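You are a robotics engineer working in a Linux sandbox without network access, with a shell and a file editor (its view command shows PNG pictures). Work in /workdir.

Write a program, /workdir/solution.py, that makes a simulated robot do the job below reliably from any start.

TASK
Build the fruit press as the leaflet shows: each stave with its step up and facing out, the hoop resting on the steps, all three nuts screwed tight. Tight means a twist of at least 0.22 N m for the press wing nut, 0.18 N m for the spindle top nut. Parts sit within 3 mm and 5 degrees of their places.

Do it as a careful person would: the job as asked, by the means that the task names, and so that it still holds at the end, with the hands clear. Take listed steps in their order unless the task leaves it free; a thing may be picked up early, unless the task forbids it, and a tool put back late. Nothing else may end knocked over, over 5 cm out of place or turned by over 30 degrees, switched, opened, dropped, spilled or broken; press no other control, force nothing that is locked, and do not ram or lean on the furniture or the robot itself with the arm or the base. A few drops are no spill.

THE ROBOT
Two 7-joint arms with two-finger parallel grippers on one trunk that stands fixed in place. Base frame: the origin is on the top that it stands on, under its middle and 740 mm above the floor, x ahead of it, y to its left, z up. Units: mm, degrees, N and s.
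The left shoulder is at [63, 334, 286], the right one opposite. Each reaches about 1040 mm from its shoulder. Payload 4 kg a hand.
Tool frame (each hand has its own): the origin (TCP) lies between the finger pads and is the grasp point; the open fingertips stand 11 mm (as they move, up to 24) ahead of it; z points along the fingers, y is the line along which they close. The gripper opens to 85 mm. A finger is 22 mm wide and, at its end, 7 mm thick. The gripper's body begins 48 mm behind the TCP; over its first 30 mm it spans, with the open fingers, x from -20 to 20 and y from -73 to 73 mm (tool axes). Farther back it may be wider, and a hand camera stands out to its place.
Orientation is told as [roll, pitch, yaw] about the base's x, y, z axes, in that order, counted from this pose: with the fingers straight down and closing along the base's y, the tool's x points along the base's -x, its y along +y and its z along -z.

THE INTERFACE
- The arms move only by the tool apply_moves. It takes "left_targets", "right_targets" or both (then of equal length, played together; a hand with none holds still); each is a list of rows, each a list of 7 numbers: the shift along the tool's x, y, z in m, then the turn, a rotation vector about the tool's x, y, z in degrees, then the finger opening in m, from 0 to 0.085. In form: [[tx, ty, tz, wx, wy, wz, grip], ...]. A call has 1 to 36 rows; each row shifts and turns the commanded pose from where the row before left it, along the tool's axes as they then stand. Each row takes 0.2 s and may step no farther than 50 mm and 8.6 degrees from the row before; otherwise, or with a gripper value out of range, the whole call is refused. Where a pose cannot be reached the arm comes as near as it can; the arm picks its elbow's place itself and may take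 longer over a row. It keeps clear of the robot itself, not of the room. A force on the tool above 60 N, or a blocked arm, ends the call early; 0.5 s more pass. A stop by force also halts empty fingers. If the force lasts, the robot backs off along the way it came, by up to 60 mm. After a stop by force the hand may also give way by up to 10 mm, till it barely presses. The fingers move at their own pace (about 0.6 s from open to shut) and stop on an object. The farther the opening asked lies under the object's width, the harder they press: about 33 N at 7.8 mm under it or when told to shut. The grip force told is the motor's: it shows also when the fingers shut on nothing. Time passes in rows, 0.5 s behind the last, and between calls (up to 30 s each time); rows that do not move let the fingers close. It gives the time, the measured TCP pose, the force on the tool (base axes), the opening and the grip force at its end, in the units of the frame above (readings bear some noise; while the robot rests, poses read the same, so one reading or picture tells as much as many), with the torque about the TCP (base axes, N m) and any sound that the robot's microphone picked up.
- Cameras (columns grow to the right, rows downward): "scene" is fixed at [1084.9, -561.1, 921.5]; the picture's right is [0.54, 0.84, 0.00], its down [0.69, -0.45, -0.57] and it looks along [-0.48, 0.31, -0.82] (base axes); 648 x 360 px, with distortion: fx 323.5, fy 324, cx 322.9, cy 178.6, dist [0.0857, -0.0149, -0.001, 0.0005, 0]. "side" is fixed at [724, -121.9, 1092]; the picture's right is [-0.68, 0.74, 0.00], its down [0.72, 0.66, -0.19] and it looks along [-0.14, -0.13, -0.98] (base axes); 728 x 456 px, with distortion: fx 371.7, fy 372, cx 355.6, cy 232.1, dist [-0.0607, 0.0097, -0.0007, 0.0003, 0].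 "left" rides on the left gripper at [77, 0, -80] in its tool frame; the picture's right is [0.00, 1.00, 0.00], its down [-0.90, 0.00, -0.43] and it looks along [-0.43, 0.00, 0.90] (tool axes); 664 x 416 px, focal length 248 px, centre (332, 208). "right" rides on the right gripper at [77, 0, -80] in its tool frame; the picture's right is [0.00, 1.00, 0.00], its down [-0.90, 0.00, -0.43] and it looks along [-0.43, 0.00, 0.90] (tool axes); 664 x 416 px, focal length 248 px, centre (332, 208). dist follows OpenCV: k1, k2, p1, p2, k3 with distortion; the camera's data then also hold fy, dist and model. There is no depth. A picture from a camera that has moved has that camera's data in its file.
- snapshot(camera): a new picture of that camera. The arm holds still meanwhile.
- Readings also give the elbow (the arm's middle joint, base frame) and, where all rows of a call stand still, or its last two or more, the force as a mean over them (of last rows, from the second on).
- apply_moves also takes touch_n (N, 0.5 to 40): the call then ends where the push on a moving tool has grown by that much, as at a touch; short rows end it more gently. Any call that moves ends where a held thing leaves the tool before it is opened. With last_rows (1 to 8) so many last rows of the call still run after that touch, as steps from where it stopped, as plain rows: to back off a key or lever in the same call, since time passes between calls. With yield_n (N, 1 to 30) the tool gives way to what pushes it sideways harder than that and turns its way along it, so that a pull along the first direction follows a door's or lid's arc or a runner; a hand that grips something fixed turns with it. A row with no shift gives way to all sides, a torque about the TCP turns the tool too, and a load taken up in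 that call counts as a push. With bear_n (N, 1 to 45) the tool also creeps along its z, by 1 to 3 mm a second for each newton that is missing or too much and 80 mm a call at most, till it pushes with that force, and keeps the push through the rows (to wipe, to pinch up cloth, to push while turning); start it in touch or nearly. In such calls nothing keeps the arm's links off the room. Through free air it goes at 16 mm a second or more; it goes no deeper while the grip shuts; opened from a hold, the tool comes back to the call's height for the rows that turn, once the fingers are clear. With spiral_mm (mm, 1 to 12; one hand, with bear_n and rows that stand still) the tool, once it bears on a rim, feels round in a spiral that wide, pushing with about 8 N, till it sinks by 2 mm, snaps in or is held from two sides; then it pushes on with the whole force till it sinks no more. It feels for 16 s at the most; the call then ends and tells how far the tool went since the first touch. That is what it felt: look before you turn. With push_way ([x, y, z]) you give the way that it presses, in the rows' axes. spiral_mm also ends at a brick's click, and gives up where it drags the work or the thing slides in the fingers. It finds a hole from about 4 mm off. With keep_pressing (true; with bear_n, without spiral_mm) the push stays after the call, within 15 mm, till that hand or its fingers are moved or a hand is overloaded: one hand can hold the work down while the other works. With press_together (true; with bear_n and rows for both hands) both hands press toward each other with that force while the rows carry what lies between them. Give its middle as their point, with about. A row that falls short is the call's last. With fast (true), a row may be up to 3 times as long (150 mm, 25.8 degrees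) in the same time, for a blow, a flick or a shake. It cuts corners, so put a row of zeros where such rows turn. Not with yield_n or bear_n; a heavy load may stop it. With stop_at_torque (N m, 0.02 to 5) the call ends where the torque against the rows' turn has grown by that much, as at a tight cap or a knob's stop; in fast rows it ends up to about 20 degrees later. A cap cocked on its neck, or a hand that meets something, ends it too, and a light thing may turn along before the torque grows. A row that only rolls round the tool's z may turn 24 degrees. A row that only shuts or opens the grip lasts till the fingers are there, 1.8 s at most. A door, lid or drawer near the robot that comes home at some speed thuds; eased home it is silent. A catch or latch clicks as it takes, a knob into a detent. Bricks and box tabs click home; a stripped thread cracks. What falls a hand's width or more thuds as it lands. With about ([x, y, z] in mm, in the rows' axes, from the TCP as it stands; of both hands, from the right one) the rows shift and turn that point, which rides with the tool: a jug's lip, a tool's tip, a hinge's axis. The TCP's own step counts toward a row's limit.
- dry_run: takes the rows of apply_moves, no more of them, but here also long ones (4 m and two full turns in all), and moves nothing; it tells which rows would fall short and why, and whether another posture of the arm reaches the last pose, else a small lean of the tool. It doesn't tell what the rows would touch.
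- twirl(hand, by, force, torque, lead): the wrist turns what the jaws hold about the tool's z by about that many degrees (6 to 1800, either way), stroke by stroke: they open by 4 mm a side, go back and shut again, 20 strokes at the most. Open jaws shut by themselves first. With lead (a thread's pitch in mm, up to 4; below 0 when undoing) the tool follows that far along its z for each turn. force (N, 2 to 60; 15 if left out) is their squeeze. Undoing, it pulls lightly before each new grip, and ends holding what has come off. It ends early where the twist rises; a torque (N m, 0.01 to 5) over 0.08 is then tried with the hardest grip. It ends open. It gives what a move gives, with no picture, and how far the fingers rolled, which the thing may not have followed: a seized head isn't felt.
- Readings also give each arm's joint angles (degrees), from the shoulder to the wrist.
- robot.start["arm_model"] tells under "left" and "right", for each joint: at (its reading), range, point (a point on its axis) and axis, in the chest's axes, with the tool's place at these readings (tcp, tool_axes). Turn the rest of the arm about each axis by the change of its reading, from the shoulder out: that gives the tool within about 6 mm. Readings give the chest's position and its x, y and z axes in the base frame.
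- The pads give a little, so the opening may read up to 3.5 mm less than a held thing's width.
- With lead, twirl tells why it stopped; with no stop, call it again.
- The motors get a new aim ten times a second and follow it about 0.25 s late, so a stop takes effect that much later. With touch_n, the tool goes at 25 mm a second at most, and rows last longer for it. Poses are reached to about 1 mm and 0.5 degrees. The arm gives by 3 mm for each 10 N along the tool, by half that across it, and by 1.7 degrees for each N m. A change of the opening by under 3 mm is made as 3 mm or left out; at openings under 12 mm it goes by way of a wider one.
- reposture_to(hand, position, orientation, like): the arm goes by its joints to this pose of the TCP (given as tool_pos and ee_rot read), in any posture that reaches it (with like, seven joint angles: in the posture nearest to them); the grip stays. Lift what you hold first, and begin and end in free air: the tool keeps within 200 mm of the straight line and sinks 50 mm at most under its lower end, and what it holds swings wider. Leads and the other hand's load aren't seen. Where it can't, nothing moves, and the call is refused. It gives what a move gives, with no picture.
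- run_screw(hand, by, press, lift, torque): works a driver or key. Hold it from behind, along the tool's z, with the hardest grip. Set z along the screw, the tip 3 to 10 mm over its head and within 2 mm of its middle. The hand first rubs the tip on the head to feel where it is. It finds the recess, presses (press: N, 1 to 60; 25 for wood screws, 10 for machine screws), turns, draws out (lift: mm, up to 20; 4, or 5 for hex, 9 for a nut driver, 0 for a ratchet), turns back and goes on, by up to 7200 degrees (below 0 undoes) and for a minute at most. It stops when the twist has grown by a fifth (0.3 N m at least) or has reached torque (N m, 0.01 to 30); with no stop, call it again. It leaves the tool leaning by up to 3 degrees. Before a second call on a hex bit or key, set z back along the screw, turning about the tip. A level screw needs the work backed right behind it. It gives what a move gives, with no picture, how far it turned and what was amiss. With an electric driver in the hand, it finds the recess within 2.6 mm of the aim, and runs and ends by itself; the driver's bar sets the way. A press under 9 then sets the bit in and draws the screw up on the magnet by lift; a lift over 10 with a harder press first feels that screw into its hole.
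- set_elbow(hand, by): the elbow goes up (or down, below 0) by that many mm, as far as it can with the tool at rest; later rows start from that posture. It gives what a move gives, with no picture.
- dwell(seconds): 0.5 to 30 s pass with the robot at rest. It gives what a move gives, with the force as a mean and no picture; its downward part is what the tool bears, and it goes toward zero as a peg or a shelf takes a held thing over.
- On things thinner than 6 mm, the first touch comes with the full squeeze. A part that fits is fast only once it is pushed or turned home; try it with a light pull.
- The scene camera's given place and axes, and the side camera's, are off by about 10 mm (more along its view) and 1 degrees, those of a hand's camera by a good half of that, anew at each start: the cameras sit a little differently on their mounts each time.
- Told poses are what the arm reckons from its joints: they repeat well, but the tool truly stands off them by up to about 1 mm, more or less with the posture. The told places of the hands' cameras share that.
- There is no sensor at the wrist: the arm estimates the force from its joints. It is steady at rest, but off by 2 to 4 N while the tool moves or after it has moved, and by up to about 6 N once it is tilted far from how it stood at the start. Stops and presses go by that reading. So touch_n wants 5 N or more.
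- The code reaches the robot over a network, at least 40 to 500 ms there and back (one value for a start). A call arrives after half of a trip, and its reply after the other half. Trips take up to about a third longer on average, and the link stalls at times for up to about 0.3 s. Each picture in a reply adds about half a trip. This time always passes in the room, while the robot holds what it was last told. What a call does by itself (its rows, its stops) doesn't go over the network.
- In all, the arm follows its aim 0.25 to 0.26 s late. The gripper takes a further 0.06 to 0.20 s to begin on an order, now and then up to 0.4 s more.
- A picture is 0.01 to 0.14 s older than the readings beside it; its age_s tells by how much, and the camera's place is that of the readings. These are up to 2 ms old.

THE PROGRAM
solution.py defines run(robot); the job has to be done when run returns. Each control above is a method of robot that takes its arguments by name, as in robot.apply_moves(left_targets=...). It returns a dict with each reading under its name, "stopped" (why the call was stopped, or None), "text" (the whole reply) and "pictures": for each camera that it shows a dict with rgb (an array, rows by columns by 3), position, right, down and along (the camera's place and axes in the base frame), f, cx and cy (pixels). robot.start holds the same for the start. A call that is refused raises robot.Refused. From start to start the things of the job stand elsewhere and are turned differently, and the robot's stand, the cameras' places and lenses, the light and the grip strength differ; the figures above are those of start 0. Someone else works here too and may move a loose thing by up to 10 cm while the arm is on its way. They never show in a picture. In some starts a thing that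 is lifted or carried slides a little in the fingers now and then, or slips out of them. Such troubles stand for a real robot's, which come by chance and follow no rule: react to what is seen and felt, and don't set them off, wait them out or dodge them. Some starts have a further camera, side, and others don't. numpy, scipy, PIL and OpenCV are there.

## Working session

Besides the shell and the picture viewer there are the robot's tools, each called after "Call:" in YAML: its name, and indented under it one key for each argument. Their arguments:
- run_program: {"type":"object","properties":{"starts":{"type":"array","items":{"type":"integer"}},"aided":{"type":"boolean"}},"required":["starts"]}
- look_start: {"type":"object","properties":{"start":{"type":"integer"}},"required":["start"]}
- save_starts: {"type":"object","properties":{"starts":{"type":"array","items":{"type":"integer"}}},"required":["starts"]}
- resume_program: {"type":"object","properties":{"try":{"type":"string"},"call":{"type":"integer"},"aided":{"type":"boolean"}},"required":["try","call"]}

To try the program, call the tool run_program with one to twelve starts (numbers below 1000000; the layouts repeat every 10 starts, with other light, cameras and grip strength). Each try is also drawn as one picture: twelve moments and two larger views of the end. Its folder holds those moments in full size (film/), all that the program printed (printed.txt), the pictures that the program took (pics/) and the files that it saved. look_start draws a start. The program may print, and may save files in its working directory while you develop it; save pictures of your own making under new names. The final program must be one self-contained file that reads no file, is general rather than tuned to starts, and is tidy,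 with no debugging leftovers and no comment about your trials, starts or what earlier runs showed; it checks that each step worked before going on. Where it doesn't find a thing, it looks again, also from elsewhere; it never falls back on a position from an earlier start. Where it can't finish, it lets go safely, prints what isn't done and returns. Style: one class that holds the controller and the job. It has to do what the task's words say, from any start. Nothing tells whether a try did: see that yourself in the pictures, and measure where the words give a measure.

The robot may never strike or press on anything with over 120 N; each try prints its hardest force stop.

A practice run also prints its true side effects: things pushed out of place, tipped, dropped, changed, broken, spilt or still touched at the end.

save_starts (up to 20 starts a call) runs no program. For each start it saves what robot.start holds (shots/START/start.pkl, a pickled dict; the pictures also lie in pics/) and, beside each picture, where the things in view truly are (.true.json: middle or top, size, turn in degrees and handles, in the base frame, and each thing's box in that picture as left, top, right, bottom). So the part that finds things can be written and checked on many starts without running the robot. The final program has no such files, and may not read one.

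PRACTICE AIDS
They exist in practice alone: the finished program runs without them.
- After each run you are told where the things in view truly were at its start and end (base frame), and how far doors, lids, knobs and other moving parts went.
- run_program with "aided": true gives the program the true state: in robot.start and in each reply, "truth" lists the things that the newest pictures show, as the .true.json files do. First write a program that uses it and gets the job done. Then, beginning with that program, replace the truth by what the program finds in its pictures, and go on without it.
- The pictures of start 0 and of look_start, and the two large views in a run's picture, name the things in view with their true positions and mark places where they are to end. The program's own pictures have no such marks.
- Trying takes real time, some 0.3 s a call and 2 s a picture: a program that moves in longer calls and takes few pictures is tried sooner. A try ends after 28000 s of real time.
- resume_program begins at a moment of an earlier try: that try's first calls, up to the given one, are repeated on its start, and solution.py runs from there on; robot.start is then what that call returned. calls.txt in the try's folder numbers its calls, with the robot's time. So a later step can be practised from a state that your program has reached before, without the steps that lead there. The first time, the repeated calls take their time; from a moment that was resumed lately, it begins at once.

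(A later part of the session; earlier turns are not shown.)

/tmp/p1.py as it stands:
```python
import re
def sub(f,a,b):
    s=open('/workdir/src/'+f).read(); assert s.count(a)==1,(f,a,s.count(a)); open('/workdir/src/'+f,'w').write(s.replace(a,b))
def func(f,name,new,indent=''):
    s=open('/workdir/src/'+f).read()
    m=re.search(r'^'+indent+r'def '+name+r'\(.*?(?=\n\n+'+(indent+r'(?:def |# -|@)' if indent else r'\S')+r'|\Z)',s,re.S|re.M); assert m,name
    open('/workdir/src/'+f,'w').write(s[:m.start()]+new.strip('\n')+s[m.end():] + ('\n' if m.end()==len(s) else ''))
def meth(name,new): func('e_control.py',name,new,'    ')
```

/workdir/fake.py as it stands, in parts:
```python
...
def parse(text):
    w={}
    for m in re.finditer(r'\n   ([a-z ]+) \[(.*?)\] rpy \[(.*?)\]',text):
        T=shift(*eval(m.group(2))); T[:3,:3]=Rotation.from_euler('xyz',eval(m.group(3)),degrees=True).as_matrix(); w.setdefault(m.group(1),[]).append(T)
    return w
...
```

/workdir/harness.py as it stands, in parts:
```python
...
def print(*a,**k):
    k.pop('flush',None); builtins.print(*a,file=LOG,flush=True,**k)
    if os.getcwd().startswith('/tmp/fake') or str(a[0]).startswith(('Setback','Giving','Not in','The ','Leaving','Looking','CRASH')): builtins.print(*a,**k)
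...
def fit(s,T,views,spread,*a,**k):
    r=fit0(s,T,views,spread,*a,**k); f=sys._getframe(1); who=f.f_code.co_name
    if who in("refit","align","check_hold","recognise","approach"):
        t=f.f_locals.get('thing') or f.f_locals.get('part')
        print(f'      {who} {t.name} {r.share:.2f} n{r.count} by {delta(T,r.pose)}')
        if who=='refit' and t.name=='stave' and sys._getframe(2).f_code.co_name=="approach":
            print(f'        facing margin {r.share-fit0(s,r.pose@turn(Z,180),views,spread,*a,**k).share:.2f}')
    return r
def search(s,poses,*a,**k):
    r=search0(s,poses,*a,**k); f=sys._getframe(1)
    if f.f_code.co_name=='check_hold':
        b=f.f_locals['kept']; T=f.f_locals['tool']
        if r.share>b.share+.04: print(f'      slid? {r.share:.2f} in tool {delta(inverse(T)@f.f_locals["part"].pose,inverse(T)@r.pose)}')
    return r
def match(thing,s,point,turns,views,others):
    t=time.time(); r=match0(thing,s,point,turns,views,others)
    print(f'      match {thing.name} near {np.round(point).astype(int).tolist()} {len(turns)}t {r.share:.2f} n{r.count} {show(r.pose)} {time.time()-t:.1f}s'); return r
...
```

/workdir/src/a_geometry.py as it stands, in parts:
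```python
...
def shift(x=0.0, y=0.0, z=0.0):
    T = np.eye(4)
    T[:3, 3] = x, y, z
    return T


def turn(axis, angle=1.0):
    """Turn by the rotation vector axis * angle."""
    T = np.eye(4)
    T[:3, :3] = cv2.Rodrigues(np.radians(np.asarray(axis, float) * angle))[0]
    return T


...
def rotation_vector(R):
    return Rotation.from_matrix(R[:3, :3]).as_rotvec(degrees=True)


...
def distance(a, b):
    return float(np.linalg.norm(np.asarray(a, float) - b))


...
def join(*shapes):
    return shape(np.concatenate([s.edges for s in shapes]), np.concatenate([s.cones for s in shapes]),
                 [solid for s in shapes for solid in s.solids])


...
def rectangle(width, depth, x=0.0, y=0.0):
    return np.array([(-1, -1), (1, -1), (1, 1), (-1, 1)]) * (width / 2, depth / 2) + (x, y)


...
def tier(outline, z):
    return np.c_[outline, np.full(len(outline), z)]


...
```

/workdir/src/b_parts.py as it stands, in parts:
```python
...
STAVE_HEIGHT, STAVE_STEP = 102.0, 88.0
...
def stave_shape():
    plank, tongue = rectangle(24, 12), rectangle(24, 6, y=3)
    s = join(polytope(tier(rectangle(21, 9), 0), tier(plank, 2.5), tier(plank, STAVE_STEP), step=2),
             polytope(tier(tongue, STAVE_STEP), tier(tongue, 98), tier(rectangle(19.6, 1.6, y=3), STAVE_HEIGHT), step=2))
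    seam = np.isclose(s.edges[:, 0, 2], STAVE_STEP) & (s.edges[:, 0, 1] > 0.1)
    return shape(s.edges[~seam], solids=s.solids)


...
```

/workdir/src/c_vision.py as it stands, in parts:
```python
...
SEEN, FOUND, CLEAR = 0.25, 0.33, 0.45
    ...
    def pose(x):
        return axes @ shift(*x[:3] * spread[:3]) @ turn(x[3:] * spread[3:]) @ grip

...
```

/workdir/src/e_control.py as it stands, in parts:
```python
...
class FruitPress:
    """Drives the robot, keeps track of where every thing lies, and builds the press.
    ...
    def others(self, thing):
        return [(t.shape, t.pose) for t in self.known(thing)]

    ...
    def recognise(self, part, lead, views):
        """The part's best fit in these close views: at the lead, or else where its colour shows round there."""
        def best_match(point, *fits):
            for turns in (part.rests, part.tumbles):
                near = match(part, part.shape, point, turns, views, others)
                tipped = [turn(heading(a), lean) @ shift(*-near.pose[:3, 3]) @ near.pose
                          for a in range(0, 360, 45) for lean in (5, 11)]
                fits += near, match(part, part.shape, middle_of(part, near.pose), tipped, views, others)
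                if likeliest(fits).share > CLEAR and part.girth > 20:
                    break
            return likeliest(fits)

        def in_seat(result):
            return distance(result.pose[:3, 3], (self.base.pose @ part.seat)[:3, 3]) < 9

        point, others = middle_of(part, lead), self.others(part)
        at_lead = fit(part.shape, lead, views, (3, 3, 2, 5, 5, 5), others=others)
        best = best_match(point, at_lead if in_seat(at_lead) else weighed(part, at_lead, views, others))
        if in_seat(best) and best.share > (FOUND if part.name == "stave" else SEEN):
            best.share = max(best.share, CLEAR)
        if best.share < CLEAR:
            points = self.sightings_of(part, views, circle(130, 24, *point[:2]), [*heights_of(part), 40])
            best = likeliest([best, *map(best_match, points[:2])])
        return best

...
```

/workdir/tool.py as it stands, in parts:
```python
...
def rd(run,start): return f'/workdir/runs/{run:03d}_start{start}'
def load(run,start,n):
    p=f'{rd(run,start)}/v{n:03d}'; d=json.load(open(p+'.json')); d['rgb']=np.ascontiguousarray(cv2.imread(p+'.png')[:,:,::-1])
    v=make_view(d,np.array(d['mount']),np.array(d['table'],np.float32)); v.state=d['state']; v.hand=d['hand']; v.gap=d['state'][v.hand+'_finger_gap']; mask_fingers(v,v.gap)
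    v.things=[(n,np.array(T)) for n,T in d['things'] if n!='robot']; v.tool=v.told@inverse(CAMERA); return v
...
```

```bash
cd /workdir && cat tool.py | head -60; sed -n 150,286p src/c_vision.py
```

```text
"""offline helpers for the logged pictures"""
import sys, json, os, types, numpy as np, cv2, glob
S=types.ModuleType('S'); exec(compile(''.join(open(f).read() for f in sorted(glob.glob('/workdir/src/[a-y]_*.py'))),'src','exec'),S.__dict__)
globals().update({k:v for k,v in vars(S).items() if not k.startswith('__')})
np.set_printoptions(precision=1,suppress=True,linewidth=200)
def show(T): return 'None' if T is None else f'{np.round(T[:3,3],1).tolist()} rpy {np.round(Rotation.from_matrix(T[:3,:3]).as_euler("xyz",degrees=True),1).tolist()}'
def delta(A,B): return f'{np.round((B-A)[:3,3],1).tolist()} {np.round(rotation_vector(B@inverse(A)),1).tolist()}'
_f=make_fixtures(); TH={t.name:t for t in [*_f,make_ring(),make_stave(_f[1],RACK_SLOTS[0]),make_hoop(),make_plunger(),make_beam(_f[1]),make_wing_nut(82),make_bar(),make_top_nut()]}
def rd(run,start): return f'/workdir/runs/{run:03d}_start{start}'
def load(run,start,n):
    p=f'{rd(run,start)}/v{n:03d}'; d=json.load(open(p+'.json')); d['rgb']=np.ascontiguousarray(cv2.imread(p+'.png')[:,:,::-1])
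    v=make_view(d,np.array(d['mount']),np.array(d['table'],np.float32)); v.state=d['state']; v.hand=d['hand']; v.gap=d['state'][v.hand+'_finger_gap']; mask_fingers(v,v.gap)
    v.things=[(n,np.array(T)) for n,T in d['things'] if n!='robot']; v.tool=v.told@inverse(CAMERA); return v
def draw(v,items=None,centre=None,half=None,zoom=3,gain=1.0):
    items=[(TH[n].shape,T) for n,T in v.things] if items is None else items
    H,W=v.rgb.shape[:2]; x0,y0,x1,y1=0,0,W,H
    if centre is not None:
        c=project(v,np.array(centre,float)) if len(centre)==3 else np.array(centre); hx,hy=(half,half) if np.isscalar(half) else half
        x0,y0=int(np.clip(c[0]-hx,0,W-2*hx)),int(np.clip(c[1]-hy,0,H-2*hy)); x1,y1=x0+2*hx,y0+2*hy
    im=cv2.resize(np.clip(v.rgb[y0:y1,x0:x1,::-1]*gain,0,255).astype(np.uint8),None,fx=zoom,fy=zoom,interpolation=cv2.INTER_CUBIC)
    for i,(s,T) in enumerate(items):
        P,_=visible_edges(s,T,v.pose[:3,3],[o for j,o in enumerate(items) if j!=i] if len(items)>3 else ()); px=project(v,place(T,P))
        for p in px[in_sight(v,px)] if len(px) else (): cv2.circle(im,tuple(np.int32((p+.5-(x0,y0))*zoom)),1 if zoom>1.5 else 0,[(0,255,0),(255,0,255),(255,255,0)][i%3 if len(items)<4 else 0],-1)
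    return im
def sheet(ims,cols,name='/tmp/o.png'):
    h,w=max(i.shape[0] for i in ims),max(i.shape[1] for i in ims); rows=-(-len(ims)//cols); o=np.zeros((rows*h,cols*w,3),np.uint8)
    for k,i in enumerate(ims): o[k//cols*h:k//cols*h+i.shape[0],k%cols*w:k%cols*w+i.shape[1]]=i
    cv2.imwrite(name,o)
def held(v,name): return min((T for n,T in v.things if n==name),key=lambda T:distance(middle_of(TH[name],T),v.tool[:3,3]))
import re
def episodes(run,start,name):
    """per hold: picture numbers of the check_holds, and the log lines"""
    out=[]; cur=None; last=None
    for l in open(rd(run,start)+'/log.txt'):
        if l.startswith('PLAN'):
            cur=Record(name=' '.join(l.split()[1:3]).replace(' right','').replace(' left',''),plan=l,views=[],lines=[]); out.append(cur)
        m=re.search(r'snap v(\d+)',l)
        if m: last=int(m.group(1))
        if cur:
            cur.lines.append(l)
            if 'check_hold' in l and l.startswith('      '): cur.views.append(last)
    return [e for e in out if e.name==name and e.views]
def tool_of(line):
    a=[np.array(x.split(),float) for x in re.findall(r'\[([-\d. ]+)\]',line.split(' at ')[1])[:2]]
    return shift(*a[0])@turn(Z,a[1][2])@turn(Y,a[1][1])@turn(X,a[1][0])@DOWN

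def search(s, poses, shifts, views, blur, spread, others=(), keep=6, axes=None):
    """The best fit from among the best of these poses and shifts."""
    middle, size = (hulls(s).low + hulls(s).high) / 2, distance(hulls(s).low, hulls(s).high) / 2
    others = in_the_way(others, views, place(poses[0], middle), size + np.abs(shifts).max())
    scores = sweep(s, poses, shifts, views, blur, others)
    results = []
    for i in np.argsort(-scores.max(axis=1))[:keep]:
        T = shift(*shifts[scores[i].argmax()]) @ poses[i]
        pivot = shift(*place(T, middle)) if axes is None else axes
        results.append(fit(s, T, views, spread, (2.5 * blur, 1.7 * blur, 3, 2, 1.5), others, pivot))
    return likeliest(results)


# A colour is told by the limits of log(red / green), log(green / blue) and log(brightness),
# each less that of the table top in the same camera.
COLOURS = {
    "red": ((0.3, 3), (-0.5, 0.25), (-3, 1)),
    "oak": ((0.07, 0.45), (0.16, 0.55), (-1.7, 0.3)),
    "brass": ((-0.3, 0.45), (0.52, 4), (-2, 1)),
    "blue": ((-0.5, -0.1), (-0.45, -0.1), (-1.2, 0.3)),
    "iron": ((-0.24, 0), (-0.28, -0.03), (-2.5, -0.45)),
    "black": ((-0.16, 0.2), (-0.3, 0.06), (-5, -1.0)),
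    "white": ((-0.2, -0.025), (-0.22, -0.065), (-0.5, 1))}


def shades(rgb):
    return np.log(rgb + np.float32(4)) @ np.array([(1, 0, 1 / 3), (-1, 1, 1 / 3), (0, -1, 1 / 3)], np.float32)


def table_shade(views):
    """The shade of the table top, which is most of what is bright in front of the robot."""
    pixels = [project(view, grid(330, 15) + 330 * X) for view in views]
    seen = np.concatenate([shades(sample(view.rgb, p))[in_sight(view, p)] for view, p in zip(views, pixels)])
    return np.median(seen[seen[:, 2] > np.median(seen[:, 2]) - 0.15], axis=0)


def colour_map(view, colour):
    """For each pixel, from 0 to 1, whether it has this colour."""
    low, high = np.array(COLOURS[colour], np.float32).T
    shade = shades(cv2.GaussianBlur(view.rgb, (0, 0), 0.7)) - view.table
    return np.clip(np.minimum(shade - low, high - shade).min(axis=2) / 0.06 + 0.5, 0, 1)


def altered(view, **changes):
    return Record(**{**vars(view), "slopes": {}, **changes})


def favouring(view, colour):
    """The view, with the edges that touch this colour counting most in a sweep."""
    near = cv2.dilate(cv2.blur(colour_map(view, colour), (3, 3)), np.ones((7, 7)))
    return altered(view, free=view.free * (0.25 + 0.75 * near))


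def uncovered(view, solids):
    """The view's free pixels, less those that these solids cover."""
    free = view.free.copy()
    for solid in solids:
        pixels = project(view, solid)
        pixels = pixels[pixels[:, 0] > -1e4]
        if len(pixels) > 2:
            cv2.fillConvexPoly(free, cv2.convexHull(np.int32(np.round(pixels))), 0)
    return cv2.erode(free, np.ones((3, 3)))


def sightings(thing, views, area, heights, known):
    """Points in the area where the views agree on the thing's colour, which no known thing accounts for."""
    step = max(thing.girth / 5, np.ptp(area[:, :2], axis=0).max() / 260)
    plane = np.dstack(np.meshgrid(*[np.arange(v.min(), v.max(), step) for v in area.T[:2]], 0))
    width = 2 * round(thing.girth / step) + 1
    disc = cv2.GaussianBlur(np.pad(cv2.getStructuringElement(cv2.MORPH_ELLIPSE, (width, width)), 2) * 1.0, (0, 0), 1)
    colours = [colour_map(view, thing.colour) for view in views]
    solids = [(place(t.pose, solid), t.colour == thing.colour) for t in known for solid in t.shape.solids]
    layers = []
    for z in heights:
        covers = [solid if alike else np.maximum(solid, (-1e4, -1e4, z)) for solid, alike in solids
                  if alike or solid[:, 2].max() > z + 3]
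        sums = np.zeros((*plane.shape[:2], 3))
        for view, colour in zip(views, colours):
            free = uncovered(view, covers)
            seen = sample(np.dstack([colour * free, free]), project(view, plane + z * Z))
            seen = cv2.filter2D(seen, -1, disc / disc.sum(), borderType=cv2.BORDER_CONSTANT)
            sums += np.dstack([seen, np.sqrt(np.maximum(seen[..., 0] * seen[..., 1], 0))])
        agreed = (sums[..., 2] / (sums[..., 1] + 0.3)) ** 2
        around = cv2.blur(agreed, (3 * width, 3 * width), borderType=cv2.BORDER_REPLICATE)
        layers.append(agreed - around if thing.tumbles else agreed)
    merit, best = np.max(layers, axis=0) * (outside(area, plane) < 0), np.argmax(layers, axis=0)
    peaks = np.argwhere((merit == ndimage.maximum_filter(merit, width)) & (merit > max(0.02, 0.12 * merit.max())))
    return [plane[i, j] + heights[best[i, j]] * Z for i, j in sorted(peaks, key=lambda peak: -merit[tuple(peak)])]


def tint(thing, pose, views, others):
    """How much of the thing at this pose has its colour, in the view that shows that best."""
    points = np.vstack([(solid + solid.mean(axis=0)) / 2 for solid in thing.shape.solids])
    points, shares = place(pose, points[np.linalg.norm(points - thing.middle, axis=1) < thing.girth]), []
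    for view in views:
        pixels = project(view, points)
        free = np.all([in_sight(view, pixels), *(~hidden(s, T, view.pose[:3, 3], points) for s, T in others)], axis=0)
        if free.sum() > 3:
            shares.append(sample(colour_map(view, thing.colour), pixels[free]).mean())
    return max(shares, default=1.0)


def pixel_size(views, point):
    return np.median([distance(view.pose[:3, 3], point) / view.focal[0] for view in views])


def weighed(part, result, views, others):
    """The fit, counting less where the part would be sunk in others, afloat, or, if it is small, off its colour."""
    core = np.array([[(*place(result.pose, solid.mean(axis=0)), 0) for solid in part.shape.solids]])
    skin = place_balls(result.pose[None], outline_balls(part.shape))
    depth = -min([core[0, :, 2].min(), *(gaps_to(s, T, core, 1)[0] for s, T in others)])
    afloat = min([skin[0, :, 2].min(), *(gaps_to(s, T, skin, 30)[0] for s, T in others)])
    belief = 1 - max(depth, afloat / 2 - 2 * pixel_size(views, result.pose[:3, 3])) / 12
    if part.girth < 20:
        belief = min(belief, 3 * tint(part, result.pose, views, others))
    return Record(pose=result.pose, share=result.share * np.clip(belief, 0.4, 1), count=result.count)


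def match(thing, s, point, turns, views, others):
    """The best fit of the thing's shape s, in one of these turns, with the middle of its colour near the point."""
    views = [view for view in views if in_sight(view, project(view, point + grid(thing.girth, thing.girth))).any()]
    poses = [shift(*point) @ R @ shift(*-thing.middle) for R in turns]
    if not views:
        return Record(pose=poses[0], share=0.0, count=0)
    pixel = pixel_size(views, point)
    doubt = max(0.4 * thing.girth, thing.slack) + 4 * pixel + 3
    blur = int(np.clip(round(max(doubt / 7, thing.radius / 20) / pixel), 2, 4))
    step = 1.6 * blur * pixel
    if thing.tumbles:
        shifts, spread = grid(doubt, step, both_ways(0, max(1.5 * step, 0.3 * thing.girth))), (4, 4, 4, 8, 8, 8)
    else:
        poses, shifts, spread = [lifted(T, -T[2, 3]) for T in poses], grid(thing.girth, step), (9, 9, 0, 0, 0, 4)
    best = search(s, poses, shifts, [favouring(view, thing.colour) for view in views], blur, spread, others)
    rivals = [fit(s, best.pose @ T, views, spread, (3, 2, 1.5), others, shift(*point)) for T in thing.lookalikes]
    best = likeliest([best, *rivals])
    return weighed(thing, best, views, others) if thing.tumbles else best
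```

```bash
cd /workdir && cat > t71.py <<'EOF'
"""share of each part on its still empty seat"""
from tool import *
import pickle
def ctl(run,start,n):
    d=FruitPress(Record(start=pickle.load(open(f'/workdir/shots/{start%10}/start.pkl','rb')))); d.surveyed=True
    s=pickle.load(open(f'{rd(run,start)}/at{n}.pkl','rb'))
    for t,(v,c) in zip(d.things,s['things']): vars(t).update(v); t.carrier=None if c is None else d.things[c]
    return d,d.things[s['part']]
for start in (70,71,72,73,74,75,77,78):
    L=open(rd(24,start)+'/log.txt').read().split('\n'); recent=[]; out=[]; seen=set()
    for a,b in zip(L,L[1:]):
        m=re.search(r'snap v(\d+)',b)
        if m and ('let_go' in a or 'overview' in a and not seen): recent.append(int(m.group(1)))
        m=re.match(r'==== (.*): call (\d+)',b)
        if m and (m.group(1) not in seen or m.group(1)=='stave' and len(out)<3):
            seen.add(m.group(1)); d,part=ctl(24,start,int(m.group(2))); views=[load(24,start,n) for n in recent[-2:]]
            seat=d.base.pose@part.seat; part.carrier=None; part.pose=seat; others=d.others(part)
            r=fit(part.shape,seat,views,(3,3,2,5,5,5),others=others); q=d.recognise(part,seat,views)
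            out.append(f"{part.name} {r.share:.2f}/{q.share:.2f}@{distance(q.pose[:3,3],seat[:3,3]):.0f}")
    print(start,' | '.join(out),flush=True)
EOF
export OMP_NUM_THREADS=1; time timeout 560 python t71.py 2>&1 | cut -c1-330
```

```text
70 ring 0.03/0.08@40 | stave 0.16/0.58@49 | stave 0.13/0.58@47 | hoop 0.14/0.17@29 | plunger 0.26/0.27@12 | beam 0.13/0.25@46 | wing nut 0.14/0.20@13 | bar 0.26/0.28@223 | top nut 0.25/0.45@2
71 ring 0.03/0.08@40 | stave 0.14/0.88@50 | stave 0.17/0.38@47 | hoop 0.13/0.16@31 | plunger 0.20/0.30@27 | beam 0.12/0.54@29 | wing nut 0.11/0.15@11 | bar 0.22/0.35@27 | top nut 0.19/0.19@1
72 ring 0.03/0.13@73 | stave 0.13/0.44@47 | stave 0.15/0.24@99 | hoop 0.14/0.19@26 | plunger 0.24/0.32@9 | beam 0.13/0.66@34 | wing nut 0.11/0.18@17 | bar 0.25/0.26@16 | top nut 0.23/0.23@2
73 ring 0.03/0.09@54 | stave 0.12/0.73@25 | stave 0.17/0.31@70 | hoop 0.15/0.17@28 | plunger 0.22/0.24@6 | beam 0.14/0.22@41 | wing nut 0.16/0.19@9 | bar 0.18/0.22@22 | top nut 0.23/0.23@2
74 ring 0.03/0.09@56 | stave 0.09/0.57@133 | stave 0.19/0.23@18 | hoop 0.14/0.20@30 | plunger 0.26/0.45@3 | beam 0.18/0.45@8 | wing nut 0.15/0.18@19 | bar 0.26/0.45@2 | top nut 0.24/0.32@263
75 ring 0.05/0.10@66 | stave 0.19/0.50@62 | stave 0.16/0.40@80 | hoop 0.16/0.18@32 | plunger 0.23/0.30@19 | beam 0.14/0.27@43 | wing nut 0.15/0.16@10 | bar 0.11/0.43@25 | top nut 0.21/0.21@1
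real	9m20.008s
user	9m25.494s
sys	0m6.016s
```

```bash
cd /workdir && cat > t72.py <<'EOF'
import re,glob,collections,numpy as np
A=collections.defaultdict(list); B=collections.defaultdict(list)
for f in sorted(glob.glob('runs/02[234]_start*/log.txt')):
    L=open(f).read().split('\n')
    for i,l in enumerate(L):
        if 'snap' in l and 'let_go' in L[i-1] and L[i+1].strip().startswith('refit'):
            m=re.match(r'\s*refit ([a-z ]+) (\S+)',L[i+1]); A[m.group(1)].append(float(m.group(2)))
        if l.startswith('EXAMINED') and L[i+1].strip().startswith('off seat'):
            name=l[9:l.index(' True')] if 'True' in l else None; j=i; sh=[]
            while not L[j].strip().startswith('recognise'): j-=1; sh+=[float(x) for x in re.findall(r' (0\.\d\d) n',L[j])]
            B[name].append((f[5:16].replace('_start',':'),sh[-1],max(sh)))
for k,v in A.items(): print('after let go',k,len(v),np.percentile(v,(0,5,25,50,100)).round(2))
for k,v in B.items(): print('examined in seat',k,' '.join(f'{a}:{b}/{c}' for a,b,c in v))
EOF
python t72.py; sed -n 60,150p src/c_vision.py
```

```text
after let go ring 30 [0.11 0.65 0.72 0.78 0.91]
after let go stave 289 [0.3  0.39 0.5  0.55 0.72]
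after let go hoop 28 [0.18 0.64 0.66 0.72 0.81]
after let go plunger 27 [0.34 0.37 0.4  0.44 0.6 ]
after let go beam 27 [0.5  0.54 0.6  0.65 0.79]
after let go bar 26 [0.35 0.4  0.48 0.54 0.67]
examined in seat top nut 022:50:0.48/0.48 022:53:0.55/0.55 022:54:0.6/0.6 022:56:0.57/0.57 022:57:0.6/0.6 022:57:0.54/0.54 023:60:0.56/0.56 023:61:0.49/0.49 023:62:0.51/0.51 023:64:0.49/0.49 023:65:0.47/0.47 023:67:0.55/0.55 023:67:0.5/0.5 023:68:0.54/0.54 023:68:0.58/0.58 023:69:0.44/0.44 024:70:0.48/0.48 024:71:0.49/0.49 024:72:0.56/0.56 024:73:0.48/0.48 024:73:0.45/0.45 024:74:0.54/0.54 024:74:0.49/0.49 024:75:0.57/0.57 024:75:0.5/0.5 024:77:0.44/0.44 024:78:0.5/0.5
examined in seat wing nut 022:51:0.63/0.63 022:53:0.64/0.64 022:54:0.61/0.61 022:55:0.61/0.61 022:55:0.62/0.62 022:57:0.6/0.6 022:57:0.51/0.51 023:61:0.64/0.64 023:61:0.61/0.61 023:61:0.55/0.55 023:62:0.67/0.67 023:63:0.66/0.66 023:63:0.6/0.6 023:65:0.6/0.6 023:65:0.62/0.62 023:67:0.64/0.64 023:67:0.54/0.54 023:67:0.57/0.57 023:67:0.49/0.49 024:73:0.61/0.61 024:73:0.65/0.65 024:73:0.62/0.62 024:73:0.52/0.52 024:73:0.56/0.56 024:74:0.58/0.58 024:75:0.56/0.56 024:75:0.59/0.59 024:78:0.69/0.69
examined in seat stave 023:61:0.36/0.36 023:65:0.54/0.54 024:76:0.4/0.4 024:77:0.42/0.42
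    scan = pixels[:, None] + steps[:, None] * normals[:, None]
    profile = sum(sample(view.lab, scan + k * along[:, None], cv2.INTER_CUBIC) for k in (-1, 0, 1)) / 3
    slope = np.linalg.norm(profile[:, 2:] - profile[:, :-2], axis=2)
    before, middle, after = slope[:, :-2], slope[:, 1:-1], slope[:, 2:]
    steps = steps[2:-2]
    peak = (middle >= before) & (middle > after) & in_sight(view, scan[:, 2:-2])
    merit = np.where(peak, np.sqrt(middle) * np.exp(-(steps / reach) ** 2), 0)
    best = np.arange(len(pixels)), merit.argmax(axis=1)
    a, b, c = before[best], middle[best], after[best]
    offset = steps[best[1]] + 0.25 * np.clip((c - a) / np.maximum(2 * b - a - c, 1e-6), -1, 1)
    return offset, np.where(merit[best] > 0, b, 0)


def fit(s, T, views, spread, reaches=(8, 5, 3, 2, 1.5, 1.5), others=(), axes=None):
    """Move the shape from pose T till its edges lie on those in the views.

    spread is how far the pose may be off, along and about the axes of the pose `axes` (by default
    the shape's own); 0 holds that freedom fixed. The result has the pose, the number of edge points
    and the share of them that found an edge. In that share the edges that look large count most,
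    and it is less for a shape that others mostly hide.
    """
    spread = np.asarray(spread, float)
    axes = T if axes is None else axes
    grip = inverse(axes) @ T
    x = np.zeros(6)

    def pose(x):
        return axes @ shift(*x[:3] * spread[:3]) @ turn(x[3:] * spread[3:]) @ grip

    for reach in reaches:
        now, nudged, measures = pose(x), [pose(x + 1e-3 * e) for e in np.eye(6)], []
        for view in views:
            points, ways = visible_edges(s, now, view.pose[:3, 3], others)
            pixels, normals, scales = edge_pixels(view, place(now, points), ways @ now[:3, :3].T)
            points, pixels, normals, scales = (v[in_sight(view, pixels)] for v in (points, pixels, normals, scales))
            slopes = [((project(view, place(n, points)) - pixels) * normals).sum(axis=1) / 1e-3 for n in nudged]
            measures.append((np.stack(slopes, axis=1), *find_edges(view, pixels, normals, reach), scales))
        slope, offset, contrast, scale = map(np.concatenate, zip(*measures))
        count = len(offset)
        if count < 8:
            return Record(pose=T, share=0.0, count=count)
        trust = contrast ** 2 / (contrast ** 2 + 3.0 ** 2)
        step = np.zeros(6)
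        for width in (0.6, 0.4, 0.3, 0.3):
            weight = trust / (1 + ((offset - slope @ step) / (width * reach)) ** 2) ** 2
            normal = slope.T * weight @ slope + np.eye(6)
            step = np.linalg.solve(normal, slope.T @ (weight * offset) - x)
        x = x + step
    hits = count * np.average(trust * np.exp(-((offset - slope @ step) / 0.8) ** 2), weights=scale ** 2)
    unhidden = sum(in_sight(view, project(view, place(now, visible_edges(s, now, view.pose[:3, 3])[0]))).sum()
                   for view in views if others)
    return Record(pose=pose(x), share=float(hits / max(count, 0.45 * unhidden, 40)), count=count)


def slope_map(view, blur):
    """Per pixel, the products of the colour slopes, scaled so that a clear edge counts 1."""
    if blur not in view.slopes:
        gx, gy = (cv2.Sobel(view.lab, cv2.CV_32F, *d, scale=0.125) for d in ((1, 0), (0, 1)))
        xx, xy, yy = ((a * b).sum(axis=2) for a, b in ((gx, gx), (gx, gy), (gy, gy)))
        products = np.dstack([xx - yy, 2 * xy]) * (view.free / (xx + yy + 3.0 ** 2))[..., None]
        view.slopes[blur] = cv2.GaussianBlur(products.astype(np.float32), (0, 0), blur) * np.float32(1 + 0.6 * blur)
    return view.slopes[blur]


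def in_the_way(others, views, centre, radius):
    """Those of the shapes and poses that may hide a ball from these views."""
    sight = np.concatenate([np.linspace((*centre, radius), (*view.pose[:3, 3], 0), 30) for view in views])
    return [(s, T) for s, T in others if gaps_to(s, T, sight[None], 8)[0] < 8]


def sweep(s, poses, shifts, views, blur, others=()):
    """Score each pose at each shift by how well the shape's edges run along those in the views."""
    scores = np.zeros((len(poses), len(shifts)))
    for i, T in enumerate(poses):
        total = 1e-6
        for view in views:
            points, ways = visible_edges(s, T, view.pose[:3, 3], others, most=130)
            points = place(T, points)
            n = edge_pixels(view, points, ways @ T[:3, :3].T)[1]
            pixels = project(view, points + shifts[:, None])
            doubled = np.c_[n[:, 0] ** 2 - n[:, 1] ** 2, 2 * n[:, 0] * n[:, 1]]
            scores[i] += (sample(slope_map(view, blur), pixels) * doubled).sum(axis=(1, 2))
            total = total + in_sight(view, pixels).sum(axis=1) + 20
        scores[i] /= total
    return scores


def likeliest(fits):
    return max(fits, key=lambda result: result.share)
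```

```bash
cd /workdir && cat > /tmp/e3.py <<'EOF'
exec(open('/tmp/p1.py').read())
sub('e_control.py','''if in_seat(best) and best.share > (FOUND if part.name == "stave" else SEEN):''','''if in_seat(best) and best.share > FOUND:''')
EOF
python /tmp/e3.py; awk 'length>120 {print FILENAME":"FNR": "$0}' src/*.py; python -m pyflakes --version 2>/dev/null; cat src/*.py > /tmp/all.py; python - <<'EOF'
import ast,re,collections
s=open('/tmp/all.py').read(); t=ast.parse(s)
names=collections.Counter(re.findall(r'[A-Za-z_]\w*',s))
for n in ast.walk(t):
    if isinstance(n,ast.FunctionDef) and names[n.name]<2: print('unused def',n.name)
    if isinstance(n,ast.Name) and isinstance(n.ctx,ast.Store) and names[n.id]<2: print('unused',n.id,n.lineno)
    if isinstance(n,ast.FunctionDef):
        body=collections.Counter(x.id for x in ast.walk(n) if isinstance(x,ast.Name) and isinstance(x.ctx,ast.Load))
        for a in n.args.args:
            if not body[a.arg] and a.arg!='self': print('unused arg',n.name,a.arg)
        for x in ast.walk(n):
            if isinstance(x,ast.Name) and isinstance(x.ctx,ast.Store) and not body[x.id] and x.id!='_': print('unused local',n.name,x.id)
EOF
```

```text
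src/b_parts.py:47:              polytope(tier(tongue, STAVE_STEP), tier(tongue, 98), tier(rectangle(19.6, 1.6, y=3), STAVE_HEIGHT), step=2))
src/d_arm.py:176:     return shift(*np.median([T[:3, 3] for T in poses], axis=0)) @ turn(np.median([*map(rotation_vector, poses)], axis=0))
src/e_control.py:572:         merit = np.where(room > part.radius + 12, room, -np.inf) - np.linalg.norm(points - part.pose[:3, 3], axis=1) / 50
src/e_control.py:715:             result = fit(part.shape, part.pose, [view, *earlier], (3, 3, 2, 5, 5, 5), others=self.others(part), axes=axes)
unused def __init__
```

```bash
cd /workdir && sed -n 1,236p src/a_geometry.py; sed -n 1,58p src/c_vision.py; cat src/z_run.py
```

```text
"""Builds the fruit press: ring, staves, hoop, plunger, beam, wing nuts, turning bar, top nut.

Units are mm, degrees and N. Poses are 4 x 4 matrices in the robot's base frame.
"""
from itertools import product
from types import SimpleNamespace as Record

import cv2
import numpy as np
from scipy import ndimage
from scipy.optimize import linear_sum_assignment
from scipy.spatial import ConvexHull
from scipy.spatial.transform import Rotation

X, Y, Z = np.eye(3)


# ---------------------------------------------------------------- poses

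def unit(v):
    v = np.asarray(v, float)
    return v / np.maximum(np.linalg.norm(v, axis=-1, keepdims=True), 1e-12)


def shift(x=0.0, y=0.0, z=0.0):
    T = np.eye(4)
    T[:3, 3] = x, y, z
    return T


def turn(axis, angle=1.0):
    """Turn by the rotation vector axis * angle."""
    T = np.eye(4)
    T[:3, :3] = cv2.Rodrigues(np.radians(np.asarray(axis, float) * angle))[0]
    return T


def frame(origin, z, x):
    """Pose at origin with this z axis, and its x axis as near to x as can be."""
    T = shift(*origin)
    z = unit(z)
    y = unit(np.cross(z, x))
    T[:3, :3] = np.stack([np.cross(y, z), y, z], axis=1)
    return T


def inverse(T):
    return np.linalg.inv(T)


def place(T, points):
    return np.asarray(points, float) @ T[:3, :3].T + T[:3, 3]


def place_balls(poses, balls):
    """The balls (rows of centre and radius) as they lie at each of these poses."""
    centres = balls[:, :3] @ poses[:, :3, :3].transpose(0, 2, 1) + poses[:, None, :3, 3]
    return np.dstack([centres, np.broadcast_to(balls[:, 3], centres.shape[:2])])


def about(point, T):
    """The turn T, made about a point."""
    return shift(*point) @ T @ shift(*-np.asarray(point, float))


def rotation_vector(R):
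    return Rotation.from_matrix(R[:3, :3]).as_rotvec(degrees=True)


def heading(angle):
    return np.array([np.cos(np.radians(angle)), np.sin(np.radians(angle)), 0.0])


def bearing(v):
    return float(np.degrees(np.arctan2(v[1], v[0])))


def angle_between(a, b):
    return float(np.degrees(np.arccos(np.clip(unit(a) @ unit(b), -1, 1))))


def distance(a, b):
    return float(np.linalg.norm(np.asarray(a, float) - b))


def swing(a, b):
    """The rotation vector that takes direction a to b."""
    return unit(np.cross(a, b)) * angle_between(a, b)


def lifted(T, height):
    return shift(z=height) @ T


def blend(A, B, stride=40.0, angle=8.0, long_way=False):
    """Poses after A up to B: z leans over the short way, while the pose rolls about it."""
    lean = swing(A[:3, 2], B[:3, 2])
    roll = bearing((turn(lean) @ A)[:3, :3].T @ B[:3, 0])
    if long_way:
        roll -= np.copysign(360, roll)
    count = int(max(distance(A[:3, 3], B[:3, 3]) / stride, np.hypot(np.linalg.norm(lean), roll) / angle)) + 1
    shares = np.arange(1, count + 1)[:, None] / count
    leans, rolls = (Rotation.from_rotvec(shares * v, degrees=True).as_matrix() for v in (lean, roll * Z))
    poses = np.tile(np.eye(4), (count, 1, 1))
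    poses[:, :3, :3] = leans @ A[:3, :3] @ rolls
    poses[:, :3, 3] = A[:3, 3] + shares * (B[:3, 3] - A[:3, 3])
    return poses


def through(start, poses, **steps):
    """The way from start through these poses, in small steps."""
    return np.concatenate([blend(A, B, **steps) for A, B in zip([start, *poses], poses)])


def apart(A, B):
    """Distance and angle between two poses."""
    return distance(A[:3, 3], B[:3, 3]), float(np.linalg.norm(rotation_vector(inverse(A) @ B)))


def both_ways(*values):
    return sorted({*values, *(-v for v in values)})


def spun(step, end=360):
    return [turn(Z, a) for a in range(0, end, step)]


def attitudes(step, rolls):
    """Turns that point z every way, with each of these rolls about it."""
    return [turn(Z, slew) @ turn(X, lean) @ roll for lean in range(0, 181, step) for roll in rolls
            for slew in np.linspace(0, 360, max(1, round(360 * np.sin(np.radians(lean)) / step)), endpoint=False)]


def grid(radius, step, heights=(0,)):
    ticks = np.arange(-(radius // step), radius // step + 1) * step
    return np.array([p for p in product(ticks, ticks, heights) if np.hypot(*p[:2]) <= radius], float)


def outside(outline, points):
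    """How far the points lie outside the convex hull of the outline's points, seen from above."""
    sides = ConvexHull(outline[:, :2]).equations
    return (points[..., :2] @ sides[:, :2].T + sides[:, 2]).max(axis=-1)


# ---------------------------------------------------------------- shapes
#
# A shape holds what a camera can see of a thing and what a hand can bump into:
#   edges   rows of point, direction and the normals of the two faces that meet there
#   cones   rows of two axis points and two radii, whose outlines depend on the view
#   solids  convex pieces, each an array of corner points

def shape(edges=(), cones=(), solids=()):
    return Record(edges=np.reshape(edges, (-1, 4, 3)), cones=np.reshape(cones, (-1, 8)),
                  solids=[np.asarray(s, float) for s in solids], hulls=None)


def join(*shapes):
    return shape(np.concatenate([s.edges for s in shapes]), np.concatenate([s.cones for s in shapes]),
                 [solid for s in shapes for solid in s.solids])


def moved(s, T):
    edges = s.edges @ T[:3, :3].T
    edges[:, 0] += T[:3, 3]
    cones = np.c_[place(T, s.cones[:, :3]), place(T, s.cones[:, 3:6]), s.cones[:, 6:]]
    return shape(edges, cones, [place(T, solid) for solid in s.solids])


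def bulk(s):
    """The shape without anything to match in a picture."""
    return shape(solids=s.solids)


def cropped(s, centre, radius):
    """The shape with only those edges and outlines that lie near the centre."""
    edges, cones = (np.linalg.norm(points - centre, axis=1) < radius for points in (s.edges[:, 0], s.cones[:, 3:6]))
    return shape(s.edges[edges], s.cones[cones], s.solids)


def corners(s, T=np.eye(4)):
    return place(T, np.concatenate(s.solids))


def grounded(s, T, height=0.0):
    """The pose, raised or lowered till the shape's lowest point is at this height."""
    return lifted(T, height - corners(s, T)[:, 2].min())


def line(a, b, n1, n2, step):
    a, b = np.asarray(a, float), np.asarray(b, float)
    count = max(1, round(distance(a, b) / step))
    return [(a + (b - a) * (i + 0.5) / count, unit(b - a), n1, n2) for i in range(count)]


def rectangle(width, depth, x=0.0, y=0.0):
    return np.array([(-1, -1), (1, -1), (1, 1), (-1, 1)]) * (width / 2, depth / 2) + (x, y)


def circle(radius, count=24, x=0.0, y=0.0):
    angles = np.linspace(0, 2 * np.pi, count, endpoint=False)
    return np.c_[x + radius * np.cos(angles), y + radius * np.sin(angles)]


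def rim(outline, z, face=1, hole=False, step=3.0):
    """Edges round an anticlockwise outline on a face that looks up (1) or down (-1)."""
    edges = []
    for a, b in zip(outline, np.roll(outline, -1, axis=0)):
        side = unit([b[1] - a[1], a[0] - b[0], 0])
        edges += line([*a, z], [*b, z], face * Z, face * Z if hole else side, step)
    return shape(edges)


def tier(outline, z):
    return np.c_[outline, np.full(len(outline), z)]


def polytope(*tiers, step=3.0):
    """The convex hull of these sets of points, with its sharp edges."""
    points = np.vstack(tiers)
    hull, edges = ConvexHull(points), []
    for face, (triangle, neighbours) in enumerate(zip(hull.simplices, hull.neighbors)):
        for far_corner, neighbour in enumerate(neighbours):
            n1, n2 = hull.equations[[face, neighbour], :3]
            if face < neighbour and n1 @ n2 < 0.9:
                edges += line(*points[np.delete(triangle, far_corner)], n1, n2, step)
    return shape(edges, solids=[points])


def prism(outline, z0, z1, step=3.0):
    return polytope(tier(outline, z0), tier(outline, z1), step=step)


def box(width, depth, z0, z1, x=0.0, y=0.0, step=3.0):
    return prism(rectangle(width, depth, x, y), z0, z1, step)





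# ---------------------------------------------------------------- pictures
#
# A view holds a picture, its camera's pose (x right, y down, z along the view),
# its lens, and a mask of the pixels that the robot's own fingers leave free.

# The share of a shape's edges that has to show: of a thing that is expected there, of one that is sought,
# and to end the search.
SEEN, FOUND, CLEAR = 0.25, 0.33, 0.45


def make_view(picture, mount=np.eye(4), table=None):
    rgb = picture["rgb"]
    told = frame(picture["position"], picture["along"], picture["right"])
    lab = cv2.cvtColor(rgb.astype(np.float32) / 255, cv2.COLOR_RGB2Lab)
    return Record(rgb=rgb, lab=cv2.GaussianBlur(lab, (0, 0), 0.6), told=told, pose=told @ mount,
                  focal=np.array([picture["f"], picture.get("fy", picture["f"])]),
                  centre=np.array([picture["cx"], picture["cy"]]) - 0.5,
                  dist=np.asarray(picture.get("dist", np.zeros(5)), float),
                  free=np.ones(rgb.shape[:2], np.uint8), slopes={}, table=table)


def project(view, points):
    local = place(inverse(view.pose), points)
    flat = local[..., :2] / np.maximum(local[..., 2:], 1.0)
    if view.dist.any():
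        r2 = np.minimum((flat ** 2).sum(axis=-1, keepdims=True), 2.0)
        flat = flat * (1 + view.dist[0] * r2 + view.dist[1] * r2 ** 2)
    return np.where(local[..., 2:] > 1, flat * view.focal + view.centre, -1e4)


def sample(image, pixels, smooth=cv2.INTER_LINEAR):
    """The image at these pixels, zero outside."""
    flat = pixels.reshape(-1, 2).astype(np.float32)
    padded = np.zeros((len(flat) // 1024 + 1, 1024, 2), np.float32)
    padded.reshape(-1, 2)[:len(flat)] = np.clip(flat, -100, 5000)
    values = cv2.remap(image, padded, None, smooth)
    return values.reshape(-1, *image.shape[2:])[:len(flat)].reshape(pixels.shape[:-1] + image.shape[2:])


def in_sight(view, pixels, border=3):
    size = np.array(view.free.shape[::-1])
    inside = ((pixels > border) & (pixels < size - 1 - border)).all(axis=-1)
    return inside & (sample(view.free, pixels, cv2.INTER_NEAREST) > 0)


def edge_pixels(view, points, ways):
    """Pixels of edge points, the normals of the edges there, and how many pixels a millimetre of them takes."""
    pixels = project(view, points)
    along = (project(view, points + 0.2 * ways) - pixels) / 0.2
    return pixels, unit(along[..., ::-1] * (-1, 1)), np.linalg.norm(along, axis=-1)


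def find_edges(view, pixels, normals, reach):
    """Offset along each normal to the likeliest edge within reach pixels, and its contrast."""
    steps = np.arange(-2 * np.ceil(reach) - 3, 2 * np.ceil(reach) + 4) / 2


def run(robot):
    FruitPress(robot).build()
```

```bash
cd /workdir && cat > /tmp/e4.py <<'EOF'
exec(open('/tmp/p1.py').read())
sub('b_parts.py','''    plank, tongue = rectangle(24, 12), rectangle(24, 6, y=3)
''','''    plank, tongue, tip = rectangle(24, 12), rectangle(24, 6, y=3), rectangle(19.6, 1.6, y=3)
''')
sub('b_parts.py',"tier(rectangle(19.6, 1.6, y=3), STAVE_HEIGHT)","tier(tip, STAVE_HEIGHT)")
sub('d_arm.py','''    return shift(*np.median([T[:3, 3] for T in poses], axis=0)) @ turn(np.median([*map(rotation_vector, poses)], axis=0))''',
'''    middle = np.median([(*T[:3, 3], *rotation_vector(T)) for T in poses], axis=0)
    return shift(*middle[:3]) @ turn(middle[3:])''')
sub('e_control.py','''        merit = np.where(room > part.radius + 12, room, -np.inf) - np.linalg.norm(points - part.pose[:3, 3], axis=1) / 50
''','''        away = np.linalg.norm(points - part.pose[:3, 3], axis=1)
        merit = np.where(room > part.radius + 12, room, -np.inf) - away / 50
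''')
sub('e_control.py','''            result = fit(part.shape, part.pose, [view, *earlier], (3, 3, 2, 5, 5, 5), others=self.others(part), axes=axes)
''','''            result = fit(part.shape, part.pose, [view, *earlier], (3, 3, 2, 5, 5, 5), others=self.others(part),
                         axes=axes)
''')
EOF
python /tmp/e4.py; for d in runs/02[01234]_start*; do f=$d/log.txt; [ -f $f ] || continue; n=$(grep -c "Setback with the hoop" $f); echo "$d drops: $(grep -c 'slipped out\|left the tool\|held thing' $f) hoop setbacks: $n $(grep -m1 'PLAN hoop' $f | sed -e 's/.*PLAN hoop//' -e 's/score.*rpy \(\[[^]]*\]\) tilt/\1 tilt/' | cut -c1-60)"; [ $n -gt 0 ] && grep -B3 "Setback with the hoop" $f | grep -E "^#.* at |>>|Setback" | sed -e 's/  */ /g' | cut -c1-200 | head -4; done 2>&1 | grep -v "drops: 0 hoop setbacks: 0"
```

```text
runs/020_start30 drops: 1 hoop setbacks: 0  right final True [0.0, 0.0, 90.0] tilt 0->0 to [556.8, -175
runs/020_start31 drops: 1 hoop setbacks: 0  right final True [0.0, 0.0, 90.0] tilt 0->0 to [559.1, -165
runs/020_start35 drops: 2 hoop setbacks: 0  right final True [0.0, 0.0, 90.0] tilt 4->0 to [550.0, -169
runs/021_start40 drops: 3 hoop setbacks: 0  right final True [0.0, 0.0, 90.0] tilt 0->0 to [556.2, -175
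runs/021_start41 drops: 2 hoop setbacks: 0  right final True [0.0, 0.0, 90.0] tilt 0->0 to [560.6, -165
runs/021_start42 drops: 3 hoop setbacks: 0  right final True [0.0, 0.0, 90.0] tilt 0->0 to [563.7, -190
runs/021_start44 drops: 1 hoop setbacks: 0  right final True [0.0, 0.0, 90.0] tilt 5->0 to [550.7, -168
runs/021_start45 drops: 1 hoop setbacks: 0  right final True [0.0, 0.0, 90.0] tilt 4->0 to [550.6, -169
runs/021_start48 drops: 1 hoop setbacks: 0  right final True [0.0, 0.0, 90.0] tilt 0->0 to [549.6, -168
runs/021_start49 drops: 3 hoop setbacks: 12 
#391 t922.7 l overview.travel 1 at [627.4 157.8 150.8] [18.8 6.9 6.3] F [ 3.9 -0.4 0.3] Tz 0.15 gap 85.2 0.1 J [ 23 59 -2 42 15 94 150]
#392 t924.9 l overview.travel 3 at [598.5 170.3 250.9] [18.7 6.9 6.3] F [ 1.6 -0.2 0. ] Tz 0.05 gap 85.2 0.0 J [ 23 50 -1 42 14 103 152]
#393 t927.0 l overview.travel 3 at [558.7 188.3 340.7] [18.7 6.9 6.3] F [ 1.7 0.1 -0.2] Tz 0.14 gap 85.2 0.1 J [ 23 42 -1 42 14 111 154]
Setback with the hoop: found no clear way for the hand.
runs/022_start50 drops: 1 hoop setbacks: 0  right final True [0.0, 0.0, 90.0] tilt 0->0 to [558.0, -174
runs/022_start51 drops: 2 hoop setbacks: 0  right final True [0.0, 0.0, 90.0] tilt 0->0 to [559.8, -166
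runs/022_start52 drops: 2 hoop setbacks: 0  right final True [0.0, 0.0, 90.0] tilt 0->0 to [563.9, -190
runs/022_start54 drops: 2 hoop setbacks: 0  right final True [0.0, 0.0, 90.0] tilt 6->0 to [546.4, -157
runs/022_start55 drops: 4 hoop setbacks: 0  right final True [0.0, 0.0, 90.0] tilt 5->0 to [550.7, -170
runs/022_start56 drops: 4 hoop setbacks: 2  left final True [0.0, 0.0, -90.0] tilt 0->0 to [369.0, 130.
#272 t589.7 l advance.fit_in 5 at [319.3 147.4 229.7] [-0.1 0. 72.4] F [-1.1 -0.5 0.5] Tz -0.03 gap 0.0 16.8 J [ 48 6 15 115 -2 58 75] 
 >> ['stopped in row 2 (left hand): the held thing left the tool; the commanded pose is now the measured one']
Setback with the hoop: it slipped out of the fingers.
#294 t644.3 r fit_in.travel 10 at [319.1 153. 261.6] [ 1.5 -10.3 -108.4] F [-0.9 -0.1 0. ] Tz 0.09 gap 0.0 18.5 J [ 59 44 -10 51 9 96 5] 
runs/022_start57 drops: 1 hoop setbacks: 0  right final True [0.0, 0.0, 90.0] tilt 0->0 to [551.9, -181
runs/022_start58 drops: 3 hoop setbacks: 0  right final True [0.0, 0.0, 90.0] tilt 0->0 to [550.5, -170
runs/022_start59 drops: 5 hoop setbacks: 1  left final True [0.0, 0.0, -90.0] tilt 0->0 to [366.1, 130.
#220 t507.9 l fit_in.travel 33 at [669. 182.1 223.9] [ 0.6 0.7 -90.1] F [ 0.5 1.3 -0.4] Tz -0.03 gap 0.0 21.1 J [ 31 52 49 50 -36 89 -86] 
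 >> ['stopped in row 4 (left hand): the held thing left the tool; the commanded pose is now the measured one']
Setback with the hoop: the hand was stopped on its way.
runs/023_start63 drops: 1 hoop setbacks: 0  right final True [0.0, 0.0, 90.0] tilt 0->0 to [553.9, -159
runs/023_start64 drops: 4 hoop setbacks: 0  right final True [0.0, 0.0, 90.0] tilt 5->0 to [550.7, -169
runs/023_start65 drops: 5 hoop setbacks: 0  right final True [0.0, 0.0, 90.0] tilt 5->0 to [550.7, -168
runs/023_start66 drops: 3 hoop setbacks: 24  left final True [0.0, 0.0, -90.0] tilt 0->0 to [368.7, 131.
#209 t427.3 l fit_in.travel 33 at [615.1 156.2 309.5] [ 0.1 0.1 -119.7] F [0.2 0.6 0.7] Tz 0.37 gap 0.0 23.1 J [ 31 41 35 50 -22 94 -65] 
 >> ['heard: thud, thud', 'stopped in row 10 (left hand): the held thing left the tool; the commanded pose is now the measured one']
Setback with the hoop: the hand was stopped on its way (stopped in row 10 (left hand): the held thing left the tool; the commanded pose is now the measured one).
Setback with the hoop: it is nowhere to be seen.
runs/023_start68 drops: 3 hoop setbacks: 1  right final True [0.0, 0.0, 90.0] tilt 0->0 to [548.8, -169
#565 t995.2 r fit_in.travel 15 at [ 726.6 -288.6 176.8] [ 0. 0.3 -150. ] F [ 1.1 -1.1 2.4] Tz 0.11 gap 0.0 18.3 J [ 1 58 -9 38 8 85 24] 
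 >> ['stopped in row 3 (right hand): the held thing left the tool; the commanded pose is now the measured one']
Setback with the hoop: the hand was stopped on its way (stopped in row 3 (right hand): the held thing left the tool; the commanded pose is now the measured one).
runs/023_start69 drops: 4 hoop setbacks: 1  left final True [0.0, 0.0, -90.0] tilt 0->0 to [367.1, 129.
#255 t595.5 l fit_in.travel 33 at [509.9 166.7 302. ] [ 0.2 -0.8 -178.3] F [ 1.2 1.2 -0.2] Tz 0.06 gap 0.0 22.4 J [ 23 24 6 76 -3 80 -19] 
 >> ['heard: thud', 'stopped in row 18 (left hand): the held thing left the tool; the commanded pose is now the measured one']
Setback with the hoop: the hand was stopped on its way (stopped in row 18 (left hand): the held thing left the tool; the commanded pose is now the measured one).
runs/024_start70 drops: 1 hoop setbacks: 0  right final True [0.0, 0.0, -90.0] tilt 0->0 to [558.0, -17
runs/024_start72 drops: 9 hoop setbacks: 0  right final True [0.0, 0.0, -90.0] tilt 0->0 to [564.9, -18
runs/024_start75 drops: 2 hoop setbacks: 0  right final True [0.0, 0.0, -90.0] tilt 5->0 to [550.6, -16
runs/024_start76 drops: 2 hoop setbacks: 4  left final True [0.0, 0.0, -90.0] tilt 0->0 to [369.6, 130.
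#217 t511.5 l fit_in.travel 28 at [626. 150.2 291.8] [ 0.5 0.5 -109.6] F [ 0.9 -0.6 -0.5] Tz 0.07 gap 0.0 27.6 J [ 36 45 48 50 -31 94 -71] 
 >> ['heard: thud', 'stopped in row 9 (left hand): the held thing left the tool; the commanded pose is now the measured one']
Setback with the hoop: the hand was stopped on its way (stopped in row 9 (left hand): the held thing left the tool; the commanded pose is now the measured one).
Setback with the hoop: it is nowhere to be seen.
runs/024_start77 drops: 1 hoop setbacks: 0  right final True [0.0, 0.0, -90.0] tilt 0->0 to [551.7, -18
runs/024_start79 drops: 1 hoop setbacks: 0 
```

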